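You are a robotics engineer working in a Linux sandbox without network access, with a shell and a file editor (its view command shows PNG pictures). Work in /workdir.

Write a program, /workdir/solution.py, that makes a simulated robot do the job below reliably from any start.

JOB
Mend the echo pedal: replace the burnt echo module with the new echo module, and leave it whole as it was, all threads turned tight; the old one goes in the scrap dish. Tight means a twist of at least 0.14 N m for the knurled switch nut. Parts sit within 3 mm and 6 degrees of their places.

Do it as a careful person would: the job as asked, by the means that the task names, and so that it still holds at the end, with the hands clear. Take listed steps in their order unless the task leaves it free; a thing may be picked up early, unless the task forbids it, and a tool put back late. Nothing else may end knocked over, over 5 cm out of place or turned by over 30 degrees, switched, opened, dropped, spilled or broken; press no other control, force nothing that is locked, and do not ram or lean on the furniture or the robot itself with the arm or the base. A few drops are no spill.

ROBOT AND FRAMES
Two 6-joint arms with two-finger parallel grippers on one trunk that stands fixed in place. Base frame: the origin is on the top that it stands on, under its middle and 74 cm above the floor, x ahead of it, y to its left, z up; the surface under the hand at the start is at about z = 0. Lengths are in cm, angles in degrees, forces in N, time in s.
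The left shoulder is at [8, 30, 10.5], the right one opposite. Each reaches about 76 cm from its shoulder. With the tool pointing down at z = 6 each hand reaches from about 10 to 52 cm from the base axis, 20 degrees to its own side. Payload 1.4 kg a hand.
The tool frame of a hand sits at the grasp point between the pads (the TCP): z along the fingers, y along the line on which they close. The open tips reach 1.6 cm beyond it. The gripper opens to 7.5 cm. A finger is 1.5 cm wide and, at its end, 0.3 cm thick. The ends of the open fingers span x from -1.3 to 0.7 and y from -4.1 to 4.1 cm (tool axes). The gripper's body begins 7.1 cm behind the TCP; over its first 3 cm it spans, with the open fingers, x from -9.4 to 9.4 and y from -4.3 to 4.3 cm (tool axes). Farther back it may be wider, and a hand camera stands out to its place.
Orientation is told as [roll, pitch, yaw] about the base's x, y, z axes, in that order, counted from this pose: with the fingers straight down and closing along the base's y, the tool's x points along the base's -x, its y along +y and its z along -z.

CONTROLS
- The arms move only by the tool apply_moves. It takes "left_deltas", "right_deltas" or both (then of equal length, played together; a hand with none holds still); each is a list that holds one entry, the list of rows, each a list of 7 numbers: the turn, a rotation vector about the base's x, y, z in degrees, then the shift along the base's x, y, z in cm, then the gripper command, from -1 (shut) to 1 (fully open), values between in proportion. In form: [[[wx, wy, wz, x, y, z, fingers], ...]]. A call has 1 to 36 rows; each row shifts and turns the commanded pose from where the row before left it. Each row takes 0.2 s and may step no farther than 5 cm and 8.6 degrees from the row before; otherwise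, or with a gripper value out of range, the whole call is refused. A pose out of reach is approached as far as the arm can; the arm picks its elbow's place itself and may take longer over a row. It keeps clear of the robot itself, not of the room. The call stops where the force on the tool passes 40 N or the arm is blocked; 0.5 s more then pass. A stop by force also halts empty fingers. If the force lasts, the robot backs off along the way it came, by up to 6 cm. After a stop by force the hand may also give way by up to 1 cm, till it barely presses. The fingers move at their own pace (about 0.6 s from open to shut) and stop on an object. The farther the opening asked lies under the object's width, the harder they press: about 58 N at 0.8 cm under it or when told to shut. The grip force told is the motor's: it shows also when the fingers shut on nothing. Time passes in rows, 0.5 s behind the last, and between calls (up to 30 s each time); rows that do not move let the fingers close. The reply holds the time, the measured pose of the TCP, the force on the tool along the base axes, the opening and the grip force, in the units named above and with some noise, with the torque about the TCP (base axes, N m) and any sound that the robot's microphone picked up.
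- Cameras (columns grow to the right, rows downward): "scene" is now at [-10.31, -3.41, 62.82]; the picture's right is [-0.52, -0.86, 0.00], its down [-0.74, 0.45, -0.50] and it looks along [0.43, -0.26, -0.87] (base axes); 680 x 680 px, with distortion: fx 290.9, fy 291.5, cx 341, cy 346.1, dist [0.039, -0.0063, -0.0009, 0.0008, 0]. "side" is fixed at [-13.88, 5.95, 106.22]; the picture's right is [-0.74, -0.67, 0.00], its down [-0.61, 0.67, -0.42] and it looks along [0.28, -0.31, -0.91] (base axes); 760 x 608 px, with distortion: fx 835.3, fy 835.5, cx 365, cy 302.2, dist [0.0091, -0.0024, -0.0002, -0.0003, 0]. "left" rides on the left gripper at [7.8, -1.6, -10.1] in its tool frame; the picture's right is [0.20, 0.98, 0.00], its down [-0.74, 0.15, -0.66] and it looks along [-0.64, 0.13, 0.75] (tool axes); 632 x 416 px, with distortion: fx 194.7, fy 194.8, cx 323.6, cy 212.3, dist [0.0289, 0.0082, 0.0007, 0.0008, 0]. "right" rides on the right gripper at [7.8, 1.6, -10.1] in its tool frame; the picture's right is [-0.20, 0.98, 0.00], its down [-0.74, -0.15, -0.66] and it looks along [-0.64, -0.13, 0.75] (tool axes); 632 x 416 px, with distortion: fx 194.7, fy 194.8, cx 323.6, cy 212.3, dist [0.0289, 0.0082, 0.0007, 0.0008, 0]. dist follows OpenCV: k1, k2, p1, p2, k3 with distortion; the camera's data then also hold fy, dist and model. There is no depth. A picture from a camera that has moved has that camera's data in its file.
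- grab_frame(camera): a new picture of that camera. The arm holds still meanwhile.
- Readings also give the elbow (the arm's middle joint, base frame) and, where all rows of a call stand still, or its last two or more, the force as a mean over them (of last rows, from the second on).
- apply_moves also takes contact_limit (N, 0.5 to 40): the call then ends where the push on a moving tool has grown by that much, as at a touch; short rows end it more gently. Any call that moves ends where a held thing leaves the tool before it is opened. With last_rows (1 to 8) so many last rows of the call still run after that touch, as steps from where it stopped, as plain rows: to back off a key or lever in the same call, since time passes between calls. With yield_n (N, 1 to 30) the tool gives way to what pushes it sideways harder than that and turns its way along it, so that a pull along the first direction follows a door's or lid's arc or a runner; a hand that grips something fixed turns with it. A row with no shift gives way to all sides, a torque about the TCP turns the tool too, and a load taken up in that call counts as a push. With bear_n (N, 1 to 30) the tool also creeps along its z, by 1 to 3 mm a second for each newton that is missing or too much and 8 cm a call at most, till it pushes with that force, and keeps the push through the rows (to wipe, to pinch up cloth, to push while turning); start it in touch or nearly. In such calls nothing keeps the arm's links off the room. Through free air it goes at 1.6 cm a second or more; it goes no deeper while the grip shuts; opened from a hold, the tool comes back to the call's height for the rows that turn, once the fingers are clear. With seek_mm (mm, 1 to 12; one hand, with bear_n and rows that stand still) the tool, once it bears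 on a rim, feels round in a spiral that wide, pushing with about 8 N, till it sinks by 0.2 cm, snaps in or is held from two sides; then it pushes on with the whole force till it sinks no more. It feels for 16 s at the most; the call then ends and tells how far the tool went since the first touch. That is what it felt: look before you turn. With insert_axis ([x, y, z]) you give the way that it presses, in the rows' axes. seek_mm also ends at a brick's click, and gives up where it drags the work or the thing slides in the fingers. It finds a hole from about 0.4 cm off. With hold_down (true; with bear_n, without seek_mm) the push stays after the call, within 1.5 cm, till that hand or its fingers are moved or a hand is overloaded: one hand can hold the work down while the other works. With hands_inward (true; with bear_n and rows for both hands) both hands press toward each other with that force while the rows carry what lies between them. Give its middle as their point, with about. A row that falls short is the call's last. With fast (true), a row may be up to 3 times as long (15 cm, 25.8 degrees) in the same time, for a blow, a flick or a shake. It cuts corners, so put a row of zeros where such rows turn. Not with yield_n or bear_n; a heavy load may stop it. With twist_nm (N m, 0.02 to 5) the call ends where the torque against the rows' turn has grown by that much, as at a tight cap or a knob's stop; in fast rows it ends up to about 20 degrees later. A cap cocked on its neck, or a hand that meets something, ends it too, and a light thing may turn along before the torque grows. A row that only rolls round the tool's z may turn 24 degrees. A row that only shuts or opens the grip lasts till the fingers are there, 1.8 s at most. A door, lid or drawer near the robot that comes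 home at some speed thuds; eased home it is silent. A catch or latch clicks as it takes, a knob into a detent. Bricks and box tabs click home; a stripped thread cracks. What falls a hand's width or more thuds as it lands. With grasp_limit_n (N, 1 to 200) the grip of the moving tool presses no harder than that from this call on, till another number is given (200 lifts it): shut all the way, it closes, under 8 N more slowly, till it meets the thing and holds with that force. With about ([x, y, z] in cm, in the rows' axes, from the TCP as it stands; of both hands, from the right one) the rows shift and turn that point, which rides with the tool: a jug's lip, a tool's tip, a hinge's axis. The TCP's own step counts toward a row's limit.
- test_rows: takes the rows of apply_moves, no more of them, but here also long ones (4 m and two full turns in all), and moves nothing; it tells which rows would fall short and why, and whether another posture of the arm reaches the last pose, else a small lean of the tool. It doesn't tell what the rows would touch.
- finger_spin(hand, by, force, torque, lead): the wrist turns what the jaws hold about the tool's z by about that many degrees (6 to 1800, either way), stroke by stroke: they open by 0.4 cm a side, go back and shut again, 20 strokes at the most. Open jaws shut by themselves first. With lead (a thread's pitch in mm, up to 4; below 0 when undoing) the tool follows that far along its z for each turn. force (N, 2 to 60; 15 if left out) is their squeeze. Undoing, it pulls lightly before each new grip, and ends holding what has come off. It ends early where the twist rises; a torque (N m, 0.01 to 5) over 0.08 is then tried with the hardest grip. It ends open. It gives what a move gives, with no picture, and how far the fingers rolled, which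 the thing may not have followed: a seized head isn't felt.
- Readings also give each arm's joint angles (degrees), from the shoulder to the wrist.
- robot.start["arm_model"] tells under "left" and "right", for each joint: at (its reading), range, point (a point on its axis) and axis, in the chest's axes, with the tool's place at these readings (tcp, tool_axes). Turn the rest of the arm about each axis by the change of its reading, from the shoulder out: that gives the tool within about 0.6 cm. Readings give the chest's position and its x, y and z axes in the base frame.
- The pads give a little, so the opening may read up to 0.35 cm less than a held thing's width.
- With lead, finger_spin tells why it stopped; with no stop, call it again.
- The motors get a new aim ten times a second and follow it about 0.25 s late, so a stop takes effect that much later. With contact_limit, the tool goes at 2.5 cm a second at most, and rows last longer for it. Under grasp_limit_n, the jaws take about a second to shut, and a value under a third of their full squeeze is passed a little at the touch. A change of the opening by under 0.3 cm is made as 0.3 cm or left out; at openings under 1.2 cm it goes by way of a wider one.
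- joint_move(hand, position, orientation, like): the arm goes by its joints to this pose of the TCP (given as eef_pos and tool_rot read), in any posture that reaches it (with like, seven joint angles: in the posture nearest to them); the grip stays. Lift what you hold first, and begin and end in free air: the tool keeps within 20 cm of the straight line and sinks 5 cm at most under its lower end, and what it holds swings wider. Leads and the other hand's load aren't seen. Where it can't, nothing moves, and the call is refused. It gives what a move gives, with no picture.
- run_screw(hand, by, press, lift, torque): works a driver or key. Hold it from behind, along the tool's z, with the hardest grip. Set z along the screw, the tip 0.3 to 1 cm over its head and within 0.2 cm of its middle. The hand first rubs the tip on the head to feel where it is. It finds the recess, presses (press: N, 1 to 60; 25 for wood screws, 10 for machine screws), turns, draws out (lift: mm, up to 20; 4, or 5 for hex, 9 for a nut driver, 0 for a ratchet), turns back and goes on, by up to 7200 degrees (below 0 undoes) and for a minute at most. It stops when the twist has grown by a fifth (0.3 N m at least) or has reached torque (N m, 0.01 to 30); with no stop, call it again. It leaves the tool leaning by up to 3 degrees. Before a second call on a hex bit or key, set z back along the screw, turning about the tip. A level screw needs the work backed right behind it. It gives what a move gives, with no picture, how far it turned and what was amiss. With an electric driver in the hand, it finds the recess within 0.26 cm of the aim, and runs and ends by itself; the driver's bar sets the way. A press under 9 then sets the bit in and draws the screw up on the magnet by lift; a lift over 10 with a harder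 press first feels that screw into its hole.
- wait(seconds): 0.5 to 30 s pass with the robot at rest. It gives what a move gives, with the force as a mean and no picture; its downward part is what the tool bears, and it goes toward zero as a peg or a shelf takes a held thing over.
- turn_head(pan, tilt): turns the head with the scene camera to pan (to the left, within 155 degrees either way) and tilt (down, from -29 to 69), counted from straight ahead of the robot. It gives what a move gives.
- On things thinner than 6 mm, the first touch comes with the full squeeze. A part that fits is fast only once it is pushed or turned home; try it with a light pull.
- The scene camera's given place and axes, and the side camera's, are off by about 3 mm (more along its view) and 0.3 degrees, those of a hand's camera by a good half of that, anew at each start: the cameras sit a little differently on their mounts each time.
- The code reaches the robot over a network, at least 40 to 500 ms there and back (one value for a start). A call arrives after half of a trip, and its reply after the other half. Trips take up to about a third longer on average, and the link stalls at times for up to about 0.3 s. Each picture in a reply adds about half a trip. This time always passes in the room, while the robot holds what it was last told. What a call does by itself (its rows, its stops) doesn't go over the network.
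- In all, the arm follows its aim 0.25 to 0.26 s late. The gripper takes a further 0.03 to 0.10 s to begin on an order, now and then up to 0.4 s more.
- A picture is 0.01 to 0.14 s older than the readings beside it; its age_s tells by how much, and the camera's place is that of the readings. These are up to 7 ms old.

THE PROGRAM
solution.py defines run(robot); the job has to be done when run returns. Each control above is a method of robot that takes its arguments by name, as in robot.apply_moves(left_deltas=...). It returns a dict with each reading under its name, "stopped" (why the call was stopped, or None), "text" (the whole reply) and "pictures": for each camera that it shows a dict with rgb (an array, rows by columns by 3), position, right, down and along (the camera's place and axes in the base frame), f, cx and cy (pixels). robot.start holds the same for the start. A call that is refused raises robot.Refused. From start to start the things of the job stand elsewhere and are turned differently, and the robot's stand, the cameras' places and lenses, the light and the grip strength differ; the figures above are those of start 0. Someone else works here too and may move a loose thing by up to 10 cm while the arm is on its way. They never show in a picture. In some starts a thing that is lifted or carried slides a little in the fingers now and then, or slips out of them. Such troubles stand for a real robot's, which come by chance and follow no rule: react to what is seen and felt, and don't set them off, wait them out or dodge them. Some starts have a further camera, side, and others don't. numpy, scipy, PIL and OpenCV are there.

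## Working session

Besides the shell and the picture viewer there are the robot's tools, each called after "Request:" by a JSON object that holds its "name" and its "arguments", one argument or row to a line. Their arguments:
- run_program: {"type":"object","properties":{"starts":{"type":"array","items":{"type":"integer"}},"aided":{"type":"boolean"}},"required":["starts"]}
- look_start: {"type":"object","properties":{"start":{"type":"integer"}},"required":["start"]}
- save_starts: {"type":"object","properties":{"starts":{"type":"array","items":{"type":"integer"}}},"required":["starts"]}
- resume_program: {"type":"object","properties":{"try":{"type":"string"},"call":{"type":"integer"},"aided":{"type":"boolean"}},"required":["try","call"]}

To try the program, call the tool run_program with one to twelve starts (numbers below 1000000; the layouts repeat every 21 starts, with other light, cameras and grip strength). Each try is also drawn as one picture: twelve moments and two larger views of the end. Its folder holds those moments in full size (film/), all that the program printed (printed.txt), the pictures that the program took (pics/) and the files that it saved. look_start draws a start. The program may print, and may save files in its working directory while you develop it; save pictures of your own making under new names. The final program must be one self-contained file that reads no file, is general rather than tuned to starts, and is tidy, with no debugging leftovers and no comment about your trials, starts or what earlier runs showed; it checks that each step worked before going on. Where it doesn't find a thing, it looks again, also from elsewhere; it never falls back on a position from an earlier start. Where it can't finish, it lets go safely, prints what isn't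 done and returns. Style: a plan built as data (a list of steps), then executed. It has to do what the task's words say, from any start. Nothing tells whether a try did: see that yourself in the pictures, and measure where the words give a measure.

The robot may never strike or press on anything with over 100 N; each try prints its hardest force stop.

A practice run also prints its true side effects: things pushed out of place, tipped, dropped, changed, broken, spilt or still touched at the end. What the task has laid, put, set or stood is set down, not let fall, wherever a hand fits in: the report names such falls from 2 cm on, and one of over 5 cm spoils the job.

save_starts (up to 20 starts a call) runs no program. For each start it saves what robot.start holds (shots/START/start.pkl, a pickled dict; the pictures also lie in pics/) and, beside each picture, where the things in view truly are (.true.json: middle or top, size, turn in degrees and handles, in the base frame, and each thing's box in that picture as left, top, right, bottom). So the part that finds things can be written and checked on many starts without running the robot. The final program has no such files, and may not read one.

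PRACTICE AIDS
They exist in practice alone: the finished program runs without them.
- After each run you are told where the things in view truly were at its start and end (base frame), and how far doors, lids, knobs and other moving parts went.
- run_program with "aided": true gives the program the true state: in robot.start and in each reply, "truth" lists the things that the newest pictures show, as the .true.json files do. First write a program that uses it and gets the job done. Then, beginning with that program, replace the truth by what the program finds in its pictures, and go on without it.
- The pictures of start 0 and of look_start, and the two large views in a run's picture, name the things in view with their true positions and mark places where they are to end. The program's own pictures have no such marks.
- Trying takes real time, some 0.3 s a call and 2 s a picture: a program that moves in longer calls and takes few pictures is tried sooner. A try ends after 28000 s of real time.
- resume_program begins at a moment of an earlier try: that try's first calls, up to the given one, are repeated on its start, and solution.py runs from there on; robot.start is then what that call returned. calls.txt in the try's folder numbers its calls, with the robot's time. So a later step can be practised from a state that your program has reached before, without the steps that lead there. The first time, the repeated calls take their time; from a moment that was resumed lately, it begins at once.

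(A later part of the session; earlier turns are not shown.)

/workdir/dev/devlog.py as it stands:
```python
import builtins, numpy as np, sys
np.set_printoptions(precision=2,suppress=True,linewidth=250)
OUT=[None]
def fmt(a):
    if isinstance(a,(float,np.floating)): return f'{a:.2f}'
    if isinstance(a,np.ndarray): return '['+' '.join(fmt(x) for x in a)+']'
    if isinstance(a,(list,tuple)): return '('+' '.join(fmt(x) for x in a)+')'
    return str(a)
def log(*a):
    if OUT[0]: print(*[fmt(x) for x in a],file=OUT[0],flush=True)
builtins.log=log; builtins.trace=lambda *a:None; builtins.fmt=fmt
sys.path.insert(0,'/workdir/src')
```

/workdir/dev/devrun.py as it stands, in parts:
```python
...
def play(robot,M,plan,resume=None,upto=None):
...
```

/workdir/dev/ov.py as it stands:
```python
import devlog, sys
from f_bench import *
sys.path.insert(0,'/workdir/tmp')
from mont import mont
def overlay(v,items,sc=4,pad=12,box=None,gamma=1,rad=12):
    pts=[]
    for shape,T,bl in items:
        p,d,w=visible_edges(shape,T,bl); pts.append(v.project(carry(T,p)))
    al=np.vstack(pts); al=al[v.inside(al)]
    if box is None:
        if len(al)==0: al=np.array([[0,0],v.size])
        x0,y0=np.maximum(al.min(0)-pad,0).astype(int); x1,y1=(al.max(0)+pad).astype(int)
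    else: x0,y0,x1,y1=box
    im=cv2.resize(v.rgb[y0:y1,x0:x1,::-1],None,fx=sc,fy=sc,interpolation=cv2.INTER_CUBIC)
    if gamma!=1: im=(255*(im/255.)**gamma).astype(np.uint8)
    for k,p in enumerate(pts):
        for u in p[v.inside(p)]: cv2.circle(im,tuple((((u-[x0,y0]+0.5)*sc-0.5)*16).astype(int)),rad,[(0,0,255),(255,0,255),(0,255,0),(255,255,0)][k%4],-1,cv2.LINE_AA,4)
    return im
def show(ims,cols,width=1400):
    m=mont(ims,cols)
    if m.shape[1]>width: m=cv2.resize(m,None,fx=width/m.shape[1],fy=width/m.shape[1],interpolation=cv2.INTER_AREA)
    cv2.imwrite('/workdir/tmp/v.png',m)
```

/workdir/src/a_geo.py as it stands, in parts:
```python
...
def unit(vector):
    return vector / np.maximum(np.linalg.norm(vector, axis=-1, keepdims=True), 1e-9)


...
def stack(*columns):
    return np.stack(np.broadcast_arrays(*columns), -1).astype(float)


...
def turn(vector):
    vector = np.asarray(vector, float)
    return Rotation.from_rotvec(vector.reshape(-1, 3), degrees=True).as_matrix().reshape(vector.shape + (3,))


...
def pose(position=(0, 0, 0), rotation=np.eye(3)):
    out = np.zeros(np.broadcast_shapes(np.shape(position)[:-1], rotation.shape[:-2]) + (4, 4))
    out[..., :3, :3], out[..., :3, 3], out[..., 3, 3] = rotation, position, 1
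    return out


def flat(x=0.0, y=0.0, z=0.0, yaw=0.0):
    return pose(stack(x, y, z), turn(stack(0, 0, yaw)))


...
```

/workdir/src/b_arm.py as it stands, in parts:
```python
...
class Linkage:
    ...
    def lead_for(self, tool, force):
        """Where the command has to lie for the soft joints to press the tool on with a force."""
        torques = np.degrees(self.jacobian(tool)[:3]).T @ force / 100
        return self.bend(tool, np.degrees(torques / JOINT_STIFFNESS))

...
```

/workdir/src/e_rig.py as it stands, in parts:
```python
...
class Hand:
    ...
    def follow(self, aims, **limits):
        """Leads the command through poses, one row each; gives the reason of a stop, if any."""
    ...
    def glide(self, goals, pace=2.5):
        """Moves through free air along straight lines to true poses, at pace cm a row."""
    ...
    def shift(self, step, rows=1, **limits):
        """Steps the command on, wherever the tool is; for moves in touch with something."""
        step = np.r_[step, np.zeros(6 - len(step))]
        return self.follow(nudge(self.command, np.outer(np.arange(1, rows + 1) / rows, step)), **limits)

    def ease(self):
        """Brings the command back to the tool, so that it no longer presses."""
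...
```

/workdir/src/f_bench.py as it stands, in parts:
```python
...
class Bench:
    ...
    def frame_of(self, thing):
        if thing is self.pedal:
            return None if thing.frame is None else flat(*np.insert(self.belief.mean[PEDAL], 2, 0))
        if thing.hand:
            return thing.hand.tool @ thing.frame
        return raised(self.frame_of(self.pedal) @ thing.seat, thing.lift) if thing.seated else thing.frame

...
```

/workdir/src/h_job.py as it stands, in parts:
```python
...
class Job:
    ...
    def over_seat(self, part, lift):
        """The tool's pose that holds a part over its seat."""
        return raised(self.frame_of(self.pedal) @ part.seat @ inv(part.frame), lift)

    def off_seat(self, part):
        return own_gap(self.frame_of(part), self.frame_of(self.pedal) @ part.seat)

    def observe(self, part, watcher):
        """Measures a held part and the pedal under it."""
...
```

```bash
cd /workdir; cat src/g_plan.py
```

```text
from f_bench import *

# ---------------------------------------------------------------- choosing poses and ways

IMPOSSIBLE = 30.0
PAD = 0.6
TIP_CORNERS = np.array([(x, y, TIP) for x in (0.7, -0.46) for y in (0.27, -0.27)])
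CHANCE = np.random.default_rng(0)


def crowding(margin, scale):
    """A cost that fades as a margin grows, and is forbidding below zero."""
    return np.where(margin > 0, np.exp(-np.maximum(margin, 0) / scale), IMPOSSIBLE - 3 * margin / scale)


def minimise(cost, low, high, count=600, rounds=6):
    """The best of random tries within bounds, drawn ever closer round the good ones; and its cost."""
    low, high = np.array(low, float), np.array(high, float)
    tries = CHANCE.uniform(low, high, (2 * count, len(low)))
    costs = cost(*tries.T)
    for k in range(rounds):
        best = np.argsort(costs)[:max(count // (8 << k), 4)]
        fresh = tries[CHANCE.choice(best, count // 2)]
        fresh = np.clip(fresh + CHANCE.normal(0, 0.1 * 0.65 ** k, fresh.shape) * (high - low), low, high)
        tries, costs = np.vstack([tries[best], fresh]), np.r_[costs[best], cost(*fresh.T)]
    return tries[np.argmin(costs)], costs.min()


def grasp_of(part, yaw, pitch, along=0.0):
    """The tool's pose in a part's axes, and the width that it shuts on."""
    choice = np.round(np.asarray(yaw) / 360 * len(part.spans)).astype(int) % len(part.spans)
    tool = pose(rotation=turn(stack(0, pitch, 0)) @ DOWN) @ pose((0, 0, PAD - TIP))
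    height = part.pinch - carry(tool, TIP_CORNERS)[..., 2].min(-1)
    return flat(along, 0, height, choice * 360 / len(part.spans)) @ tool, part.spans[choice]


def fingertip_on(x, y, z, lean_x, lean_y, spin):
    """The pose at which the shut fingers touch a level surface at a point."""
    tool = tool_at(stack(0, 0, 0, lean_x, lean_y, spin))
    corners = carry(tool, TIP_CORNERS)
    middle = corners.mean(-2)
    return flat(x - middle[..., 0], y - middle[..., 1], z - corners[..., 2].min(-1)) @ tool


def opening_for(part, span):
    return np.minimum(span + (1.7 if part.size[0] > 4 else 0.9), 7.5)


class Planner:
    def __init__(self, bench):
        self.bench, self.rig, self.pedal = bench, bench.rig, bench.pedal

    def strain(self, hand, tools, width, without=()):
        """A cost for the nearness of joint stops and of things at each of the poses."""
        room = self.bench.room(hand.link.beads(tools, width), without)
        return (2 * crowding(hand.link.freedom(hand.aim(tools)) - 4, 6)
                + crowding(room[..., :SLIM_BEADS].min(-1), 0.05) + 0.3 * np.exp(-room[..., :SLIM_BEADS].clip(0) / 0.15).sum(-1)
                + 2 * crowding(room[..., SLIM_BEADS:].min(-1) - 0.5, 0.7))

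    def grasp_strain(self, hand, part, frames, yaw, pitch, along):
        grasp, span = grasp_of(part, yaw, pitch, along)
        cost = (pitch / 22) ** 2 + (along / 4) ** 2
        for frame in frames:
            cost = cost + self.strain(hand, frame @ grasp, opening_for(part, span), [part])
            cost = cost + crowding(hand.link.freedom(hand.aim(raised(frame @ grasp, 3 + part.clear))) - 4, 4)
        return cost

    def grasp(self, part, frames, upright=False):
        """The hand, grasp and span that suit a part at all of these frames, or None."""
        reach, lean = max(part.size[0] / 2 - 4.5, 0), 0 if upright else 35
        options = [(*minimise(lambda *a: self.grasp_strain(hand, part, frames, *a), (-180, -lean, -reach),
                              (180, lean, reach), 200, 4), hand) for hand in self.rig.hands]
        choice, cost, hand = min(options, key=lambda option: option[1])
        log("grasp", part.name, hand.side, choice, cost)  # dev
        return (hand, *grasp_of(part, *choice)) if cost < IMPOSSIBLE else None

    def hold_strain(self, holder, tools, width, x, y, lean_x, lean_y, spin):
        """The same cost for a hand that holds the pedal down while the other passes through tools."""
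        top = COVER_Z if self.bench.parts["cover"].seated else BOARD_Z
        hold = self.bench.frame_of(self.pedal) @ fingertip_on(x, y, top, lean_x, lean_y, spin)
        worker = self.rig.other(holder)
        own, read = holder.link.beads(hold, 0.0)[:, 18:], holder.link.beads(holder.aim(hold), 0.0)[:, 18:]
        apart = np.min([np.minimum(bead_gap(own, worker.link.beads(tool, width)[:, 10:]),
                                   bead_gap(read, worker.link.beads(worker.aim(tool), width)[:, 18:]))
                        for tool in tools], 0)
        lean = np.hypot(lean_x, lean_y)
        return (self.strain(holder, raised(hold, 0.45), 0.3) + 4 * crowding(apart - 1.3, 0.7) + (lean / 35) ** 4
                + crowding(holder.link.freedom(holder.aim(raised(hold, 4))) - 4, 4) + (y / 2) ** 4), hold

    def pair(self, cost, low, high):
        """The worker and the numbers that suit a cost of both hands best."""
        low, high = [*low, -7.1, -1.9, -45, -45, -180], [*high, 7.1, 1.9, 45, 45, 180]
        for count in (600, 2000):
            options = [(*minimise(lambda *a: cost(hand, *a)[0], low, high, count, 8), hand) for hand in self.rig.hands]
            choice, value, hand = min(options, key=lambda option: option[1])
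            log("pair", hand.side, choice, value)  # dev
            if value < IMPOSSIBLE:
                hold = cost(hand, *choice[:, None])[1][0]
                return hand, choice[:-5], inv(self.bench.frame_of(self.pedal)) @ hold
        raise Trouble("no way to bring both hands to the pedal")

    def pull(self, part):
        """The worker, its grasp and span, and the other hand's pose on the pedal, for pulling a part off."""
        frame, at = self.bench.frame_of(part), part.seat[0, 3]

        def cost(hand, yaw, pitch, x, y, *lean):
            grasp, span = grasp_of(part, yaw, pitch)
            tools = [raised(frame @ grasp, height) for height in (0, 4)]
            strain, hold = self.hold_strain(self.rig.other(hand), tools, opening_for(part, span), x, y, *lean)
            lever = np.max([(8 - at) / (8 - x), (8 + at) / (8 + x), 2.8 / (2.8 - np.abs(y))], 0)
            return strain + self.grasp_strain(hand, part, [frame], yaw, pitch, 0.0) + 1.2 * lever ** 2, hold

        hand, choice, hold = self.pair(cost, (-180, -35), (180, 35))
        return hand, *grasp_of(part, *choice), hold

    def screwing(self, nut):
        """The worker, the least and most yaw of its strokes in the nut's seat, and the other hand's pose."""
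        frame = self.bench.frame_of(self.pedal) @ nut.seat

        def cost(hand, middle, sweep, *holding):
            grasps = [grasp_of(nut, middle + share * sweep, 0 * middle) for share in (-0.5, -0.17, 0.17, 0.5)]
            tools, width = [frame @ grasp for grasp, _ in grasps], opening_for(nut, nut.spans[0])
            strain, hold = self.hold_strain(self.rig.other(hand), tools, width, *holding)
            rolls = [hand.link.posture(tool)["q"][:, 5] for tool in (tools[0], tools[-1])]
            strain += np.max([self.strain(hand, raised(tool, 0.3), width, [nut]) for tool in tools], 0)
            return strain + IMPOSSIBLE * (np.abs(np.abs(rolls[1] - rolls[0]) - sweep) > 30) + 500 / sweep, hold

        hand, (middle, sweep), hold = self.pair(cost, (-180, 60), (180, 160))
        return hand, middle - sweep / 2, middle + sweep / 2, hold

    def viewpoint(self, hand, thing, width, liking):
        """A pose from which a hand's camera sees a thing from near by. liking: a further cost of the tool's
        poses and the camera's places in the thing's axes."""
        frame = self.bench.frame_of(thing)
        corners = carry(frame, stack(*np.meshgrid([-3, -1, 1, 3], [-3, 3], [1, 9])).reshape(-1, 3) * thing.size / 6)
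        fingers = [(solid, inv(hand.mount), 0.3) for solid in gripper(width)]

        def cost(*numbers):
            tools = flat(*frame[:2, 3]) @ tool_at(stack(*numbers))
            points = carry(inv(tools @ hand.mount), corners)
            seen = unhidden(points.reshape(-1, 3), fingers).reshape(points.shape[:2])
            seen &= np.all(np.abs(points[..., :2]) < points[..., 2:] * [1.35, 0.9], -1)
            return (8 * (1 - seen.mean(1)) + norm(points, -1).mean(1) / 4 + self.strain(hand, raised(tools, -1), width)
                    + liking(tools, (inv(frame) @ tools @ hand.mount)[:, :3, 3]))

        choice, value = minimise(cost, (-22, -22, 4, -40, -40, -180), (22, 22, 14, 40, 40, 180), 500, 8)
        log("viewpoint", hand.side, choice, value)  # dev
        if value > IMPOSSIBLE:
            raise Trouble(f"the {hand.side} hand cannot get a view of the {thing.name}")
        return flat(*frame[:2, 3]) @ tool_at(choice)

    def overlook(self, hand, thing, roll):
        """A view from well above, with the wrist near a roll."""
        def liking(tools, eyes):
            room = self.bench.room(hand.link.beads(tools, 4.5)).min(-1)
            return (((hand.link.posture(tools)["q"][:, 5] - roll) / 20) ** 2 + (tilt_of(tools @ pose(rotation=DOWN)) / 20) ** 2
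                    + norm(tools[:, :2, 3] - self.bench.frame_of(thing)[:2, 3], 1) / 5 + crowding(room - 3.0, 0.3))

        return self.viewpoint(hand, thing, 4.5, liking)

    def watch(self, hand, tools):
        """A view of the pedal's long side while the other hand passes through tools."""
        others = np.vstack([self.rig.other(hand).beads(tool)[10:] for tool in tools])

        def liking(tools, eyes):
            slope = np.degrees(np.arctan2(eyes[:, 2] - 3, np.abs(eyes[:, 1])))
            return ((slope - 33) / 10) ** 2 + 3 * crowding(bead_gap(hand.link.beads(tools, 0.0), others) - 1.5, 0.7)

        return self.viewpoint(hand, self.pedal, 0.0, liking)

    def free_room(self, part):
        """For each cell, the distance to the nearest place that is not known to be bare table."""
        points = stack(*np.moveaxis(GRID[::2, ::2], -1, 0), 0.5, 0)
        taken = self.bench.room(points, [part]) < 0.25
        wood = cv2.morphologyEx(self.bench.wood.astype(np.uint8), cv2.MORPH_CLOSE, np.ones((5, 5), np.uint8))
        return distances(taken.repeat(2, 0).repeat(2, 1) | (wood == 0))

    def place(self, hand, part, low, high, liking):
        """Where to set a held part down: liking gives the frames and own costs for x, y and yaw."""
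        def cost(*numbers):
            frames, own = liking(*numbers)
            tools, width = frames @ inv(part.frame), opening_for(part, hand.width)
            lifted = crowding(hand.link.freedom(hand.aim(raised(tools, 4))) - 4, 4)
            return own + self.strain(hand, raised(tools, 0.1), width) + lifted

        choice, value = minimise(cost, low, high)
        log("place", part.name, choice, value)  # dev
        return liking(*choice[:, None])[0][0] if value < IMPOSSIBLE else None

    def parking(self, hand, part, next_place):
        """A bare spot for a held part, near where it goes next."""
        free, reach = self.free_room(part), 1.0 if part.size[0] > 4 else 1.7
        tool_yaw = hand.link.coordinates(hand.tool)[5] - yaw_of(self.bench.frame_of(part))

        def liking(x, y, yaw):
            frames = flat(x, y, 0, yaw - tool_yaw)
            room = free[cells(carry(frames, part.beads[:, :3]))].min(-1) - 0.4
            own = 3 * crowding(room - reach, 0.8) + norm(frames[:, :2, 3] - next_place[:2, 3], 1) / 8
            return frames, own + (wrap(yaw - tool_yaw - yaw_of(next_place), part.period or 1) / 90) ** 2

        return self.place(hand, part, (7, -55, -180), (38, 55, 180), liking)

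    def in_dish(self, hand, part, dish):
        def liking(x, y, yaw):
            return dish.frame @ flat(x, y, DISH_FLOOR, yaw), (x / 2) ** 2 + (y / 1.5) ** 2

        return self.place(hand, part, (-2.2, -1.2, -180), (2.2, 1.2, 180), liking)

    def route(self, hand, goal, width):
        """Corners of a way through free air to a goal."""
        start, end = hand.link.coordinates(hand.tool), hand.link.coordinates(goal)
        other = self.rig.other(hand).beads()[10:]
        scale = np.array([1, 1, 1, 0.15, 0.15, 0.12])
        steps = int(np.clip(norm((end - start) * scale) / 2.5, 5, 22))

        def corners(height, x, y, share):
            first, last = (stack(*point[:2], np.maximum(point[2], height), *point[3:]) for point in (start, end))
            middle = (first + last) / 2 + stack(x, y, 0, *np.outer(end[3:] - start[3:], share))
            return np.stack(np.broadcast_arrays(start, first, middle, last, end), 1)

        def margins(points):
            tools = tool_at(points)
            beads = hand.beads(tools, width)
            return np.stack([self.bench.room(beads).min(-1), bead_gap(beads[..., 10:, :], other) / 2,
                             hand.link.freedom(hand.aim(tools)) / 4], -1)

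        at_ends = margins(np.array([start, end]))

        def cost(*numbers):
            way = corners(*numbers)
            points = np.concatenate([np.linspace(way[:, k], way[:, k + 1], count + 1, axis=1)[:, 1:]
                                     for k, count in enumerate((2, steps, steps, 2))], 1)
            wanted = np.minimum(*(margin + 0.15 * norm((points - point) * scale, -1)[..., None] - 0.15
                                  for margin, point in zip(at_ends, (start, end))))
            short = (np.minimum(wanted, 1.3) - margins(points)).max((1, 2)).clip(0)
            length = norm(np.diff(way, axis=1) * scale, -1).sum(1)
            return 40 * short + length / 30 + way[:, 2, 2] * (0.3 if hand.part else 0.02), short

        heights = np.arange(min(start[2], end[2]), 18.5, 1.0)
        numbers = stack(heights, 0, 0, 0)
        costs, short = cost(*numbers.T)
        choice = numbers[np.argmin(costs)]
        if short[np.argmin(costs)] > 0.1:
            detour, value = minimise(lambda *a: cost(*a)[0], (heights[0], -18, -18, -0.5), (18, 18, 18, 0.5), 60, 4)
            choice = detour if value < costs.min() else choice
        short = cost(*choice[:, None])[1][0]
        log("route", hand.side, choice, short)  # dev
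        return tool_at(corners(*choice[:, None])[0, 1:]) if short < 0.6 else None
```

```bash
cd /workdir; cat src/h_job.py; cat dev/devrun.py dev/tr.py
```

```text
from g_plan import *

# ---------------------------------------------------------------- the skills

HOVER = 3.5
PITCH = 0.1
LOOKOUTS = ((21, 28, 0), (19, 42, 30), (21, 14, -35))


class Job:
    def __init__(self, robot):
        self.rig = Rig(robot)
        self.bench = Bench(self.rig)
        self.planner = Planner(self.bench)
        self.pedal, self.parts, self.frame_of = self.bench.pedal, self.bench.parts, self.bench.frame_of
        self.fixed_cameras = [name for name in ("scene", "side") if name in robot.start["pictures"]]

    # moving

    def travel(self, hand, goal, opening=None):
        """Brings a hand through free air to a pose; the other one makes room unless it has a duty."""
        if self.rig.other(hand).duty is None:
            self.rest(self.rig.other(hand))
        self.go(hand, goal, hand.opening if opening is None else opening)
        hand.duty = None

    def go(self, hand, goal, opening):
        way = self.planner.route(hand, goal, hand.width if hand.part else opening)
        if way is None:
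            raise Trouble(f"no free way for the {hand.side} hand")
        hand.opening = opening
        hand.glide(way)

    def rest(self, hand):
        side = hand.link.outward
        self.go(hand, tool_at([*(hand.link.base[:2] + [13, 15 * side]), 15, 0, 0, 50 * side]), hand.opening)
        hand.duty = "rest"

    # looking

    def look(self, hand):
        return Sight(self.rig, hand.side)

    def sights(self):
        """Pictures from ever new places."""
        for name in self.fixed_cameras:
            yield Sight(self.rig, name)
        for x, y, spin in LOOKOUTS:
            for hand in [hand for hand in self.rig.hands if hand.duty != "hold"]:
                try:
                    self.travel(hand, tool_at([x, y * hand.link.outward, 13, 0, 0, spin * hand.link.outward]))
                except Trouble:
                    continue
                yield self.look(hand)
                yield Sight(self.rig, "scene")

    def find(self, *things):
        """Looks round until the places of the things are known."""
        sights = self.sights()
        while missing := [thing for thing in things if self.frame_of(thing) is None]:
            sight = next(sights, None)
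            if sight is None:
                raise Trouble(f"the {missing[0].name} is not in sight")
            for thing in missing:
                self.bench.spot(sight, thing)

    def check(self, sight, thing):
        """Measures a thing anew; one that is not where it was is looked for, and the step is given up."""
        before = self.frame_of(thing)
        if not self.bench.see(sight, thing):
            if not thing.hand and not self.bench.spot(sight, thing):
                thing.frame = None
            raise Trouble(f"the {thing.name} is not where it was")
        return norm(gap(self.frame_of(thing), before)[:3])

    def survey(self):
        bench = self.bench
        self.rig.call("turn_head", pan=0.0, tilt=69.0)
        sights = [Sight(self.rig, "scene")]
        bench.spot_leaflet(sights[0])
        bench.chart(sights)
        for hand in self.rig.hands:
            self.rest(hand)
        sights.append(Sight(self.rig, "scene"))
        if bench.leaflet.frame is None:
            bench.spot_leaflet(sights[1])
        self.find(self.pedal, bench.spares, bench.scrap)
        bench.chart(sights)

    def calibrate(self, side):
        """Shows a hand the pedal from several sides, which tells the errors of its joints."""
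        hand = next(hand for hand in self.rig.hands if hand.side == side)
        self.find(self.pedal)
        seen = 0
        for roll in (0, 55, -55):
            self.travel(hand, self.planner.overlook(hand, self.pedal, roll), 4.5)
            seen += self.bench.see(self.look(hand), self.pedal)
        if not seen:
            self.pedal.frame = None
            raise Trouble("the pedal is not where it seemed to be")

    # holding the pedal

    def hold_down(self, hand, hold, force):
        """Presses the pedal to the table with shut fingers."""
        self.travel(hand, raised(self.frame_of(self.pedal) @ hold, HOVER + 0.5), 0.0)
        for height in (1.8, 0.4):
            self.check(self.look(hand), self.pedal)
            hand.settle(raised(self.frame_of(self.pedal) @ hold, height), 0.1)
        hand.duty = "hold"
        if not hand.touch_down(0.4):
            raise Trouble("the fingers did not meet the pedal")
        hand.press(force)
        log("holding", hand.side, hand.force, gap(hand.tool, self.frame_of(self.pedal) @ hold))  # dev

    def let_up(self, hand):
        if hand.duty == "hold":
            hand.rise(2.5)
            hand.duty = None

    # taking and setting down

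    def take(self, part, hand, grasp, span):
        """Brings the fingers round a part, looking on the way, and shuts them."""
        self.travel(hand, raised(self.frame_of(part) @ grasp, HOVER), opening_for(part, span))
        if not part.seated:
            self.bench.attend(part, LOOSE_SPREAD)
        for height in (1.5, 0.0, 0.0):
            if self.check(self.look(hand), self.pedal if part.seated else part) > 2.0:
                raise Trouble(f"the {part.name} has been moved")
            hand.settle(raised(self.frame_of(part) @ grasp, height), 0.06 if height == 0 else 0.12)
        self.shut(hand, part, span)
        self.bench.attach(part, hand, grasp)

    def shut(self, hand, part, span):
        hand.grip(0.0)
        log("shut", part.name, hand.width, span)  # dev
        if abs(hand.width + 0.12 - span) > 0.3:
            hand.grip(opening_for(part, span))
            raise Trouble(f"the fingers did not get hold of the {part.name}")

    def let_go(self, part, seated=False):
        hand = part.hand
        hand.ease()
        self.bench.detach(part, seated)
        hand.grip(opening_for(part, hand.width))
        hand.rise(HOVER)

    def set_down(self, part, frame):
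        hand = part.hand
        self.travel(hand, raised(frame @ inv(part.frame), 2.0))
        self.bench.see(self.look(hand), part)
        hand.settle(raised(frame @ inv(part.frame), 0.7), 0.15)
        if not hand.touch_down(0.7):
            raise Trouble(f"nothing bears the {part.name}")
        log("set down", part.name, gap(self.frame_of(part), frame))  # dev
        self.let_go(part)
        self.bench.attend(part, LOOSE_SPREAD)
        self.bench.see(self.look(hand), part)

    def park(self, name, next_place=None):
        """Sets a held part down on bare table."""
        part = self.parts[name]
        if part.hand:
            self.let_up(self.rig.other(part.hand))
            next_place = self.frame_of(self.pedal) @ part.seat if next_place is None else next_place
            frame = self.planner.parking(part.hand, part, next_place)
            if frame is None:
                raise Trouble(f"no room to set the {name} down")
            self.set_down(part, frame)

    # taking the pedal apart

    def pull_off(self, name):
        part = self.parts[name]
        if not part.seated:
            return
        self.find(self.pedal)
        hand, grasp, span, hold = self.planner.pull(part)
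        holder = self.rig.other(hand)
        self.hold_down(holder, hold, 24)
        self.take(part, hand, grasp, span)
        start, held = hand.read[2, 3], holder.read[2, 3]
        for step in (2.5, 1.2, 1.2, 1.2, 1.2):
            hand.shift((0, 0, step), int(step / 0.3))
            log("pull", gap(hand.read, hand.command), hand.read[2, 3] - start, holder.read[2, 3] - held, hand.force, hand.width, self.rig.heard)  # dev
            if hand.read[2, 3] - start > part.clear + 0.7 and hand.command[2, 3] - hand.read[2, 3] < 1.0:
                hand.command = hand.read
                return
        hand.ease()
        self.let_go(part, True)
        raise Trouble(f"the {name} does not come off")

    def nut_pose(self, yaw, lift=0.0):
        nut = self.parts["nut"]
        return raised(self.frame_of(nut) @ grasp_of(nut, yaw, 0.0)[0], lift)

    def regrip_nut(self, hand, yaw):
        """Brings the open fingers to a yaw round the nut and shuts them."""
        nut = self.parts["nut"]
        hand.glide([self.nut_pose(yaw, 0.4)])
        self.check(self.look(hand), self.pedal)
        hand.settle(self.nut_pose(yaw), 0.08)
        self.shut(hand, nut, nut.spans[0])

    def turn_nut(self, hand, start, end, **limits):
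        nut = self.parts["nut"]
        yaws = np.linspace(start, end, int(abs(end - start) / 7.5) + 2)[1:]
        stop = hand.follow([hand.aim(self.nut_pose(yaw, PITCH * (yaw - start) / 360)) for yaw in yaws], **limits)
        self.bench.reseat(nut, True, max(nut.lift + PITCH * (end - start) / 360, 0))
        log("stroke", nut.lift, stop, gap(hand.read, hand.command), hand.force, hand.moment, hand.width)  # dev
        return stop

    def unscrew(self, name):
        nut = self.parts[name]
        if not nut.seated:
            return
        self.find(self.pedal)
        hand, low, high, hold = self.planner.screwing(nut)
        self.hold_down(self.rig.other(hand), hold, 18)
        self.travel(hand, self.nut_pose(low, HOVER), 3.5)
        self.check(self.look(hand), self.pedal)
        while nut.lift < 1.2:
            self.regrip_nut(hand, low)
            self.turn_nut(hand, low, high)
            if nut.lift > 0.3:
                start = hand.read[2, 3]
                hand.shift((0, 0, 1.0), 4)
                log("lift test", hand.read[2, 3] - start)  # dev
                if hand.read[2, 3] - start > 0.45:
                    self.bench.reseat(nut, True, nut.lift + hand.read[2, 3] - start)
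                    self.bench.attach(nut, hand, grasp_of(nut, high, 0.0)[0])
                    hand.rise(2.0)
                    return
                hand.shift((0, 0, -1.0), 2)
            hand.grip(3.5)
        raise Trouble("the nut does not come off")

    def lift_off(self, name):
        part = self.parts[name]
        if part.seated:
            self.find(self.pedal)
            choice = self.planner.grasp(part, [self.frame_of(part)])
            if choice is None:
                raise Trouble(f"no hand can take the {name}")
            self.take(part, *choice)
            hand = part.hand
            start = hand.tool
            for height in (0.8, 2.0, part.clear + 1.2):
                hand.settle(raised(start, height), 0.15, 2)

    def discard(self, name):
        part = self.parts[name]
        self.let_up(self.rig.other(part.hand))
        self.set_down(part, self.planner.in_dish(part.hand, part, self.bench.scrap))

    # putting it together

    def fetch(self, part, goal):
        """Gets a loose part into a hand that can bring it to goal."""
        for _ in range(2):
            self.find(part)
            frames = [self.frame_of(part), goal]
            choice = self.planner.grasp(part, frames)
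            self.take(part, *(choice or self.planner.grasp(part, frames[:1])))
            part.hand.rise(2.5)
            if choice:
                return
            self.park(part.name, goal)
        raise Trouble(f"no hand can bring the {part.name} to its place")

    def over_seat(self, part, lift):
        """The tool's pose that holds a part over its seat."""
        return raised(self.frame_of(self.pedal) @ part.seat @ inv(part.frame), lift)

    def off_seat(self, part):
        return own_gap(self.frame_of(part), self.frame_of(self.pedal) @ part.seat)

    def observe(self, part, watcher):
        """Measures a held part and the pedal under it."""
        sight = self.look(part.hand)
        self.check(sight, part)
        if watcher:
            sight = self.look(watcher)
        self.check(sight, self.pedal)
        if watcher:
            self.check(sight, part)
        truth("observe", part)  # dev

    def fit(self, name, force):
        part = self.parts[name]
        if part.seated:
            return
        self.find(self.pedal)
        self.fetch(part, self.frame_of(self.pedal) @ part.seat)
        hand, watcher = part.hand, None
        self.check(self.look(hand), part)
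        self.travel(hand, self.over_seat(part, part.clear + 1.3))
        if part.size[0] > 4:
            watcher = self.rig.other(hand)
            self.go(watcher, self.planner.watch(watcher, [self.over_seat(part, lift) for lift in (0, 3, 6)]), 0.0)
            watcher.duty = None
        for lift in (part.clear + 0.6, part.entry + 0.2, part.entry + 0.2):
            self.observe(part, watcher)
            hand.settle(self.over_seat(part, lift), 0.04)
        self.observe(part, watcher)
        hand.touch_down(part.entry + 0.2)
        log("touched", self.off_seat(part))  # dev
        self.observe(part, watcher)
        if force:
            hand.press(force)
            log("pressed", self.off_seat(part), hand.force, self.rig.heard)  # dev
            hand.ease()
            self.observe(part, watcher)
        self.let_go(part, True)
        self.check(self.look(hand), self.pedal)
        truth("released", part)  # dev
"""Development wrapper: logs, traces, truth, state saving."""
import sys, pickle, time, traceback, builtins, os, glob
sys.path.insert(0,'/workdir/dev')
import devlog
from devlog import log, fmt
import numpy as np, cv2
class Spy:
    def __init__(s,robot,start=None,n=0):
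        s.r=robot; s.start=start or robot.start; s.Refused=robot.Refused; s.n=n; s.truth={}; s.t=0; s.job=None; s.note(robot.start); s.fresh=[]
    def note(s,r):
        s.fresh=r.get('truth',[])
        for n in {t['name'] for t in s.fresh}: s.truth[n]=[t for t in s.fresh if t['name']==n]
    def __getattr__(s,name):
        def call(**k):
            s.n+=1; r=getattr(s.r,name)(**k); s.t=r.get('t',s.t); s.note(r)
            ex=[l[:300] for l in r['text'].split('\n') if l and not l.startswith(('t:','left_','right_','chest','head pan','right joints','left joints','stops so far'))]
            if ex and name!='grab_frame': log('   !!',name,ex)
            return r
        return call
NAMES={'pedal':'echo pedal base','cover':'echo pedal cover','nut':'knurled switch nut','new module':'new echo module','burnt module':'burnt echo module'}
def true_frame(spy,thing,near,M):
    c=[t for t in spy.truth.get(NAMES.get(thing.name,'pedal knob'),[])]
    if not c: return None,None
    t=min(c,key=lambda t:np.linalg.norm(np.array(t['centre'])-near[:3,3]))
    return M.flat(*t['centre'][:2],t['centre'][2]-t['size'][2]/2,t['yaw']),t
def setup(robot,M,resume=None):
    out=open('out.txt','w'); st=pickle.load(open(resume,'rb')) if resume else None
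    spy=Spy(robot,st and st['start'],st['n'] if st else 0)
    def lg(*a): print(spy.n,*[fmt(x) for x in a],file=out,flush=True)
    devlog.OUT[0]=out; builtins.log=lg; globals()['log']=lg
    job=M.Job(spy); spy.job=job; b=job.bench; os.makedirs('tr',exist_ok=True)
    def trace(sight,thing,fit,bl):
        p,d,w=M.visible_edges(thing.shape,fit.frame,bl)
        pickle.dump(dict(rgb=sight.view.rgb,px=sight.view.project(M.carry(fit.frame,p)),frame=fit.frame,bl=bl,name=thing.name,focal=sight.view.focal,centre=sight.view.centre,dist=sight.view.dist,shape=thing.shape,match=fit.match),open(f'tr/{spy.n:04d}_{thing.name.replace(" ","")}.pkl','wb'))
    builtins.trace=trace
    def truth(tag,part):
        """believed and true offset of a part from its seat"""
        if not spy.truth: return
        f=b.frame_of(part); P=b.frame_of(b.pedal); F,t=true_frame(spy,part,f,M); Q,q=true_frame(spy,b.pedal,P,M)
        if F is None or Q is None: return
        Q[2,3]=0
        lg('   TRUTH',tag,part.name,'believed',M.own_gap(f,P@part.seat),'true',M.own_gap(F,Q@part.seat)[[0,1,2,5]],'tilt',t['tilt'],'abs err',f[:3,3]-F[:3,3],'pedal',M.gap(P,Q)[[0,1,5]],q['tilt'])
    builtins.truth=truth
    things=[b.pedal,b.leaflet,b.spares,b.scrap,*b.parts.values()]
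    HK=('read','command','opening','width','mount','mounts','duty')
    if st:
        b.belief.mean,b.belief.cov=st['mean'],st['cov']; b.wood,b.from_clutter=st['maps']
        for h,d in zip(job.rig.hands,st['hands']): h.__dict__.update(d); h.note(robot.start)
        for t,d in zip(things,st['things']):
            t.__dict__.update(d)
            if t.hand is not None: t.hand=job.rig.hands[t.hand]; t.hand.part=t
        b.attended=b.parts.get(st['attended']); b.pedal.assemble(); job.__dict__.update(st.get('extra',{}))
    def save(k):
        lg('STATE',spy.n,'step',k,'t',spy.t)
        pickle.dump(dict(start=spy.start,n=spy.n,k=k,mean=b.belief.mean,cov=b.belief.cov,maps=(b.wood,b.from_clutter),hands=[{k:h.__dict__[k] for k in HK} for h in job.rig.hands],
            things=[{**{k:v for k,v in t.__dict__.items() if k in('frame','seated','lift')},'hand':t.hand and job.rig.hands.index(t.hand)} for t in things],attended=b.attended and b.attended.name,
            extra={k:v for k,v in job.__dict__.items() if isinstance(v,(int,float,bool,set))}),open(f'state{spy.n}.pkl','wb'))
    builtins.save=save
    return job,(st['k'] if st else 0)
def play(robot,M,plan,resume=None,upto=None):
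    job,k0=setup(robot,M,resume)
    for k,(action,*args) in list(enumerate(plan))[k0:upto]:
        save(k); log('==',action,*args)
        try: getattr(job,action)(*args)
        except Exception as e:
            log(traceback.format_exc()); print('FAILED',k,action,args,repr(e)); return job
    save(k+1); print('done',job.rig.robot.t); return job
"""python tr.py RUN glob... : shows traced fits"""
import sys,glob,pickle; sys.path.insert(0,'/workdir/dev')
from ov import *
def crop(d,size=460,dots=True):
    px=d['px']; h,w=d['rgb'].shape[:2]; px=px[(px[:,0]>0)&(px[:,0]<w)&(px[:,1]>0)&(px[:,1]<h)]
    if len(px)==0: px=np.array([[0,0],[w,h]])
    c=(px.min(0)+px.max(0))/2; r=max(np.ptp(px,axis=0).max()/2+8,36); sc=size/(2*r)
    M=np.array([[sc,0,size/2-sc*c[0]],[0,sc,size/2-sc*c[1]]])
    im=cv2.warpAffine(d['rgb'][...,::-1],M,(size,size),flags=cv2.INTER_CUBIC)
    if dots:
        for u in px@M[:,:2].T+M[:,2]: cv2.circle(im,tuple((u*16).astype(int)),14,(0,0,255),-1,cv2.LINE_AA,4)
    return im
if __name__=='__main__':
    run=glob.glob(f'/workdir/runs/{int(sys.argv[1].split("_")[0]):03d}_*{sys.argv[1].partition("_")[2]}')[0]; ims=[]
    raw='-r' in sys.argv; full='-f' in sys.argv
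    for g in [a for a in sys.argv[2:] if a[0]!='-']:
        g=f'{int(g):04d}*' if g.isdigit() else g
        for f in sorted(glob.glob(f'{run}/tr/{g}*')):
            d=pickle.load(open(f,'rb'))
            if full:
                im=d['rgb'][...,::-1].copy()
                for u in d['px']: cv2.circle(im,tuple((u*16).astype(int)),8,(0,0,255),-1,cv2.LINE_AA,4)
            else: im=crop(d,dots=not raw)
            cv2.putText(im,f'{f.split("/")[-1][:-4]} {d["match"]:.2f}',(4,16),0,0.55,(0,255,255),2); ims.append(im)
    show(ims[:12],2 if full else 3 if len(ims)<=9 else 4)
```

```bash
cd /workdir; grep -v settled runs/026_start8/out.txt | cut -c1-230 | head -42; cat dev/devlog.py; ls runs/025_start8 runs/026_start8; tail -5 runs/026_start8/calls.txt | cut -c1-200
```

```text
401 STATE 401 step 16 t 0
401 == exp new module
415 amp 0 err [0.00 -0.04 -0.03] seen [0.03 0.10 0.87] landed [0.04 0.15 0.31 0.41 0.13 -0.14] [0.10 0.00 1.60]
415    TRUTH  new module believed [0.04 0.15 0.31 0.41 0.13 -0.14] true [0.12 0.18 0.40 0.00] tilt 2 abs err [0.32 0.82 -0.09] pedal [0.27 0.72 2.03] 0
429 amp 0 err [0.08 0.03 0.06] seen [0.16 0.01 0.76] landed [0.04 0.14 0.33 0.47 0.13 -0.17] [0.90 1.10 2.20]
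429    TRUTH  new module believed [0.04 0.14 0.33 0.47 0.13 -0.17] true [0.12 0.18 0.50 0.00] tilt 1 abs err [0.33 0.82 -0.17] pedal [0.28 0.72 2.04] 0
442 amp 0 err [0.02 -0.01 0.05] seen [0.04 0.06 0.78] landed [-0.07 0.23 0.40 0.51 0.28 -0.05] [-0.20 0.40 2.20]
442    TRUTH  new module believed [-0.07 0.23 0.40 0.51 0.28 -0.05] true [0.03 0.20 0.50 0.00] tilt 1 abs err [0.39 0.84 -0.10] pedal [0.29 0.70 2.05] 0
456 amp 0 err [0.06 0.11 0.17] seen [0.17 0.01 0.68] landed [0.08 0.14 0.35 -0.06 0.02 -0.18] [-0.70 0.50 3.50]
456    TRUTH  new module believed [0.08 0.14 0.35 -0.06 0.02 -0.18] true [0.12 0.18 0.50 0.00] tilt 2 abs err [0.37 0.76 -0.15] pedal [0.30 0.70 2.03] 0
468 amp 0 err [-0.01 -0.04 -0.01] seen [0.04 0.08 0.85] landed [-0.01 0.01 0.23 0.41 0.15 0.05] [-2.50 -4.90 -0.20]
468    TRUTH  new module believed [-0.01 0.01 0.23 0.41 0.15 0.05] true [0.08 -0.02 0.30 0.00] tilt 1 abs err [0.41 0.81 -0.07] pedal [0.30 0.70 2.05] 0
481 amp 0 err [-0.01 0.03 0.01] seen [0.09 0.09 0.81] landed [0.03 0.11 0.32 0.44 0.12 0.25] [0.40 1.10 2.80]
481    TRUTH  new module believed [0.03 0.11 0.32 0.44 0.12 0.25] true [0.12 0.18 0.40 0.00] tilt 1 abs err [0.34 0.81 -0.08] pedal [0.32 0.70 2.05] 0
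489 amp 1.50 err [-0.01 0.09 0.10] seen [0.12 0.06 0.74] landed [0.13 0.13 0.38 0.15 0.23 0.16] [0.00 0.20 2.60]
489    TRUTH  new module believed [0.13 0.13 0.38 0.15 0.23 0.16] true [0.22 0.16 0.50 0.00] tilt 1 abs err [0.37 0.83 -0.12] pedal [0.31 0.72 2.04] 0
497 amp 1.50 err [0.01 0.03 0.01] seen [0.09 0.06 0.84] landed [-0.08 0.03 0.03 -0.01 0.47 0.16] [-0.10 0.40 -0.10]
497    TRUTH  new module believed [-0.08 0.03 0.03 -0.01 0.47 0.16] true [-0.02 0.01 0.10 0.00] tilt 1 abs err [0.33 0.81 -0.07] pedal [0.21 0.72 2.10] 0
505 amp 1.50 err [0.08 0.04 -0.06] seen [0.11 -0.02 0.88] landed [-0.06 0.03 0.05 0.28 0.35 0.03] [-1.60 -1.50 -1.60]
505    TRUTH  new module believed [-0.06 0.03 0.05 0.28 0.35 0.03] true [-0.02 0.01 0.20 0.00] tilt 1 abs err [0.36 0.77 -0.15] pedal [0.24 0.69 2.13] 0
513 amp 1.50 err [-0.04 0.00 -0.05] seen [0.04 0.10 0.87] landed [0.19 0.09 0.35 0.01 -0.23 -0.27] [0.20 1.30 -1.80]
513    TRUTH  new module believed [0.19 0.09 0.35 0.01 -0.23 -0.27] true [0.30 0.04 0.50 -1.00] tilt 2 abs err [0.38 0.84 -0.15] pedal [0.24 0.69 2.15] 0
521 amp 1.50 err [0.00 0.04 -0.09] seen [0.12 0.09 0.94] landed [0.12 0.10 0.35 0.44 0.11 0.15] [0.90 0.10 3.30]
521    TRUTH  new module believed [0.12 0.10 0.35 0.44 0.11 0.15] true [0.30 0.04 0.50 0.00] tilt 2 abs err [0.36 0.92 -0.15] pedal [0.23 0.70 2.14] 0
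529 amp 1.50 err [0.07 0.01 -0.11] seen [0.02 -0.00 0.93] landed [0.11 0.08 0.34 0.20 -0.11 -0.25] [1.00 0.90 2.80]
529    TRUTH  new module believed [0.11 0.08 0.34 0.20 -0.11 -0.25] true [0.30 0.04 0.50 -1.00] tilt 2 abs err [0.37 0.92 -0.16] pedal [0.25 0.70 2.15] 0
537 amp 3.00 err [-0.07 0.00 0.07] seen [0.06 0.13 0.77] landed [-0.12 -0.01 0.07 0.28 0.21 0.39] [2.50 5.80 -0.40]
537    TRUTH  new module believed [-0.12 -0.01 0.07 0.28 0.21 0.39] true [0.08 -0.02 0.20 0.00] tilt 2 abs err [0.34 0.90 -0.13] pedal [0.27 0.69 2.14] 0
545 amp 3.00 err [0.01 0.00 -0.05] seen [0.09 0.07 0.87] landed [-0.14 0.03 0.04 -0.13 0.66 0.40] [-3.40 -2.00 -1.00]
545    TRUTH  new module believed [-0.14 0.03 0.04 -0.13 0.66 0.40] true [-0.02 0.01 0.20 0.00] tilt 1 abs err [0.39 0.93 -0.16] pedal [0.29 0.78 2.19] 0
553 amp 3.00 err [0.00 -0.02 0.04] seen [0.00 0.08 0.77] landed [0.12 0.13 0.30 0.31 0.12 0.03] [0.20 -0.10 0.60]
553    TRUTH  new module believed [0.12 0.13 0.30 0.31 0.12 0.03] true [0.32 0.13 0.50 -1.00] tilt 2 abs err [0.34 1.02 -0.20] pedal [0.28 0.79 2.20] 0
561 amp 3.00 err [-0.12 -0.00 -0.03] seen [0.06 0.16 0.86] landed [-0.15 0.04 -0.02 -0.22 0.27 0.28] [-2.70 -1.70 -1.90]
561    TRUTH  new module believed [-0.15 0.04 -0.02 -0.22 0.27 0.28] true [-0.02 0.01 0.20 0.00] tilt 2 abs err [0.41 0.93 -0.22] pedal [0.30 0.77 2.18] 0
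569 amp 3.00 err [0.03 0.06 -0.02] seen [0.08 0.01 0.87] landed [-0.07 0.11 0.20 0.31 0.30 0.06] [0.30 1.30 0.00]
569    TRUTH  new module believed [-0.07 0.11 0.20 0.31 0.30 0.06] true [0.10 0.08 0.40 -1.00] tilt 2 abs err [0.38 0.96 -0.20] pedal [0.28 0.76 2.22] 0
577 amp 3.00 err [-0.04 -0.08 -0.09] seen [0.04 0.18 0.92] landed [0.06 0.16 0.29 0.66 0.17 0.11] [-0.60 0.20 0.70]
577    TRUTH  new module believed [0.06 0.16 0.29 0.66 0.17 0.11] true [0.22 0.16 0.50 -1.00] tilt 3 abs err [0.37 0.95 -0.21] pedal [0.28 0.76 2.17] 0
577 STATE 577 step 17 t 971.30
import builtins, numpy as np, sys
np.set_printoptions(precision=2,suppress=True,linewidth=250)
OUT=[None]
def fmt(a):
    if isinstance(a,(float,np.floating)): return f'{a:.2f}'
    if isinstance(a,np.ndarray): return '['+' '.join(fmt(x) for x in a)+']'
    if isinstance(a,(list,tuple)): return '('+' '.join(fmt(x) for x in a)+')'
    return str(a)
def log(*a):
    if OUT[0]: print(*[fmt(x) for x in a],file=OUT[0],flush=True)
builtins.log=log; builtins.trace=lambda *a:None; builtins.fmt=fmt
sys.path.insert(0,'/workdir/src')
runs/025_start8:
calls.txt
film
film.png
out.txt
pics
printed.txt
solution.py
state378.pkl
state401.pkl
state413.pkl
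tr

runs/026_start8:
calls.txt
film
film.png
out.txt
pics
printed.txt
solution.py
state401.pkl
state577.pkl
tr
573 962.8 s grab_frame
574 966.9 s apply_moves
575 967.2 s grab_frame
576 971.3 s apply_moves
577 971.6 s grab_frame
```

```bash
cd /workdir; cat > solution.py <<'EOF'
import sys; sys.path.insert(0,'/workdir/dev')
import devrun, pickle, builtins
import h_job as M
from h_job import *
def quiet(self,part):
    old=builtins.log; builtins.log=lambda *a:None; self.observe(part,None); builtins.log=old
def rows(hand,part,goal,tilts,shifts,forces):
    foot=(goal@part.frame)[:3,3]; R=(goal@part.frame)[:3,:3]
    return [hand.link.lead_for(hand.aim(pose(foot+R@np.r_[d,0],turn(R@np.r_[t,0]))@pose(-foot)@goal),-f*UP) for t,d,f in zip(tilts,shifts,forces)]
def spiral(n=36,per=8,hold=0.4):
    t=np.arange(1,n+1)/n; a=np.minimum(np.minimum(t*9,1),(1-t)/(1-hold)); ph=2*np.pi*np.arange(n)/per
    return a[:,None]*stack(np.cos(ph),np.sin(ph))
def strat(name,hand,part,goal):
    F=lambda f,n=36:np.minimum(np.arange(1,n+1)*f/3,f)
    if name[0]=='wob': return rows(hand,part,goal,name[1]*spiral(),0*spiral(),F(name[2]))
    if name[0]=='rub': return rows(hand,part,goal,0*spiral(),name[1]*spiral(hold=0.11),F(name[2]))
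    if name[0]=='corner':
        u=unit(np.array([1.,1.])); ax=np.array([-u[1],u[0]])*name[1]
        T=[ax*min(k/2,1) for k in range(1,16)]+[ax*(1-k/8) for k in range(1,9)]+[ax*0]*5
        D=[-0.35*u]*8+[(-0.35+1.35*k/7)*u for k in range(1,8)]+[u]*8+[u*(1-k/5) for k in range(1,6)]
        return rows(hand,part,goal,T,D,[-3,-3,-3,-3,0,2]+[name[2]]*22)
def exp(self,name):
    builtins.truth0=builtins.truth; builtins.truth=lambda *a:None
    part=self.parts[name]; hand=part.hand
    for s in (('wob',4,3),('wob',7,3),('rub',0.8,2.5),('rub',1.3,2.5),('corner',8,3)):
      for k in range(6):
        bias=0.22*np.array([np.cos(k*np.pi/3+.3),np.sin(k*np.pi/3+.3)])+[-0.08,0.02]
        at=lambda lift: self.frame_of(self.pedal)@flat(*bias)@inv(self.frame_of(self.pedal))@self.over_seat(part,lift)
        hand.ease(); hand.shift((0,0,1.3-self.off_seat(part)[2]),3); hand.command=hand.read
        quiet(self,part); hand.glide([at(0.8)],0.3)
        P=self.frame_of(self.pedal)
        hand.follow(strat(s,hand,part,at(0.38)))
        quiet(self,part); o=self.off_seat(part); log(s,'bias',bias,'landed',o,'IN' if o[2]<0.22 else '--','pedal',gap(self.frame_of(self.pedal),P)[[0,1,5]])
Job.exp=exp
PLAN=[None]*16+[("exp","new module")]
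def run(robot): devrun.play(robot,M,PLAN,'/workdir/runs/025_start8/state401.pkl')
EOF
python -c "import solution"; ls runs/025_start8/ -la | head -3
```

```text
total 15052
drwxr-xr-x  5 agent agent    4096 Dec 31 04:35 .
drwxr-xr-x 36 agent agent    4096 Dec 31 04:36 ..
```

Request:
{"name": "resume_program", "arguments": {
  "try": "025_start8",
  "call": 401,
  "aided": true
}}

```text
start 8: the program ran to its end; ended at 1069 s after 163 calls; force stops 0; side effects: ep module is still touched; picture: runs/027_start8/film.png
truly, at the start (base frame, cm): echo pedal base middle [24.3, -7.7, 2.7], turned -77.0 degrees; echo pedal cover middle [24.3, -7.6, 2.2], turned -77.0 degrees; new echo module middle [14.2, 10.8, 1.3], turned -95.0 degrees; knurled switch nut middle [25.8, -13.8, 4.1], turned -77.0 degrees; pedal knob middle [22.9, -1.6, 4.6], turned -77.0 degrees; pedal knob middle [23.6, -4.7, 4.6], turned -77.0 degrees; pedal knob middle [24.4, -7.8, 4.6], turned -77.0 degrees; scrap dish top [22.5, -40.2, 0.4], turned -106.0 degrees; patch lead middle [34.7, 33.7, 0.7]; power plug middle [46.7, 31.6, 0.9], turned -90.0 degrees; power plug middle [46.7, 35.6, 0.9], turned -90.0 degrees; power plug middle [46.7, 38.8, 0.9], turned -90.0 degrees; patch lead middle [34.7, 40.9, 0.7]; patch plug middle [24.8, 31.6, 1.1], turned -90.0 degrees; patch lead tray middle [31.2, 40.8, 0.5], turned -90.0 degrees; power plug middle [46.7, 42.8, 0.9], turned -90.0 degrees
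truly, at the end (base frame, cm): echo pedal base middle [23.6, -8.4, 2.7], turned -81.0 degrees; echo pedal cover middle [23.3, -24.6, 1.6], turned -168.0 degrees; new echo module middle [24.2, -11.9, 2.6], turned -82.0 degrees; knurled switch nut middle [17.3, -19.4, 0.5], turned -44.0 degrees; pedal knob middle [26.8, 5.8, 0.8], turned -54.0 degrees; pedal knob middle [15.5, -6.6, 0.8], turned -59.0 degrees; pedal knob middle [15.5, -13.1, 0.8], turned -78.0 degrees; burnt echo module middle [21.0, -39.8, 1.3], turned 70.0 degrees; scrap dish top [22.5, -40.2, 0.4], turned -106.0 degrees; patch plug middle [24.8, 42.8, 1.1], turned -90.0 degrees; patch plug middle [24.8, 46.0, 1.1], turned -90.0 degrees; patch plug middle [24.8, 38.8, 1.1], turned -90.0 degrees; patch plug middle [24.8, 50.0, 1.1], turned -90.0 degrees; patch plug middle [24.8, 35.6, 1.1], turned -90.0 degrees; patch lead tray middle [31.2, 40.8, 0.5], turned -90.0 degrees; echo pedal leaflet middle [43.1, -11.3, 13.3], turned -87.0 degrees
done 1068.4
```

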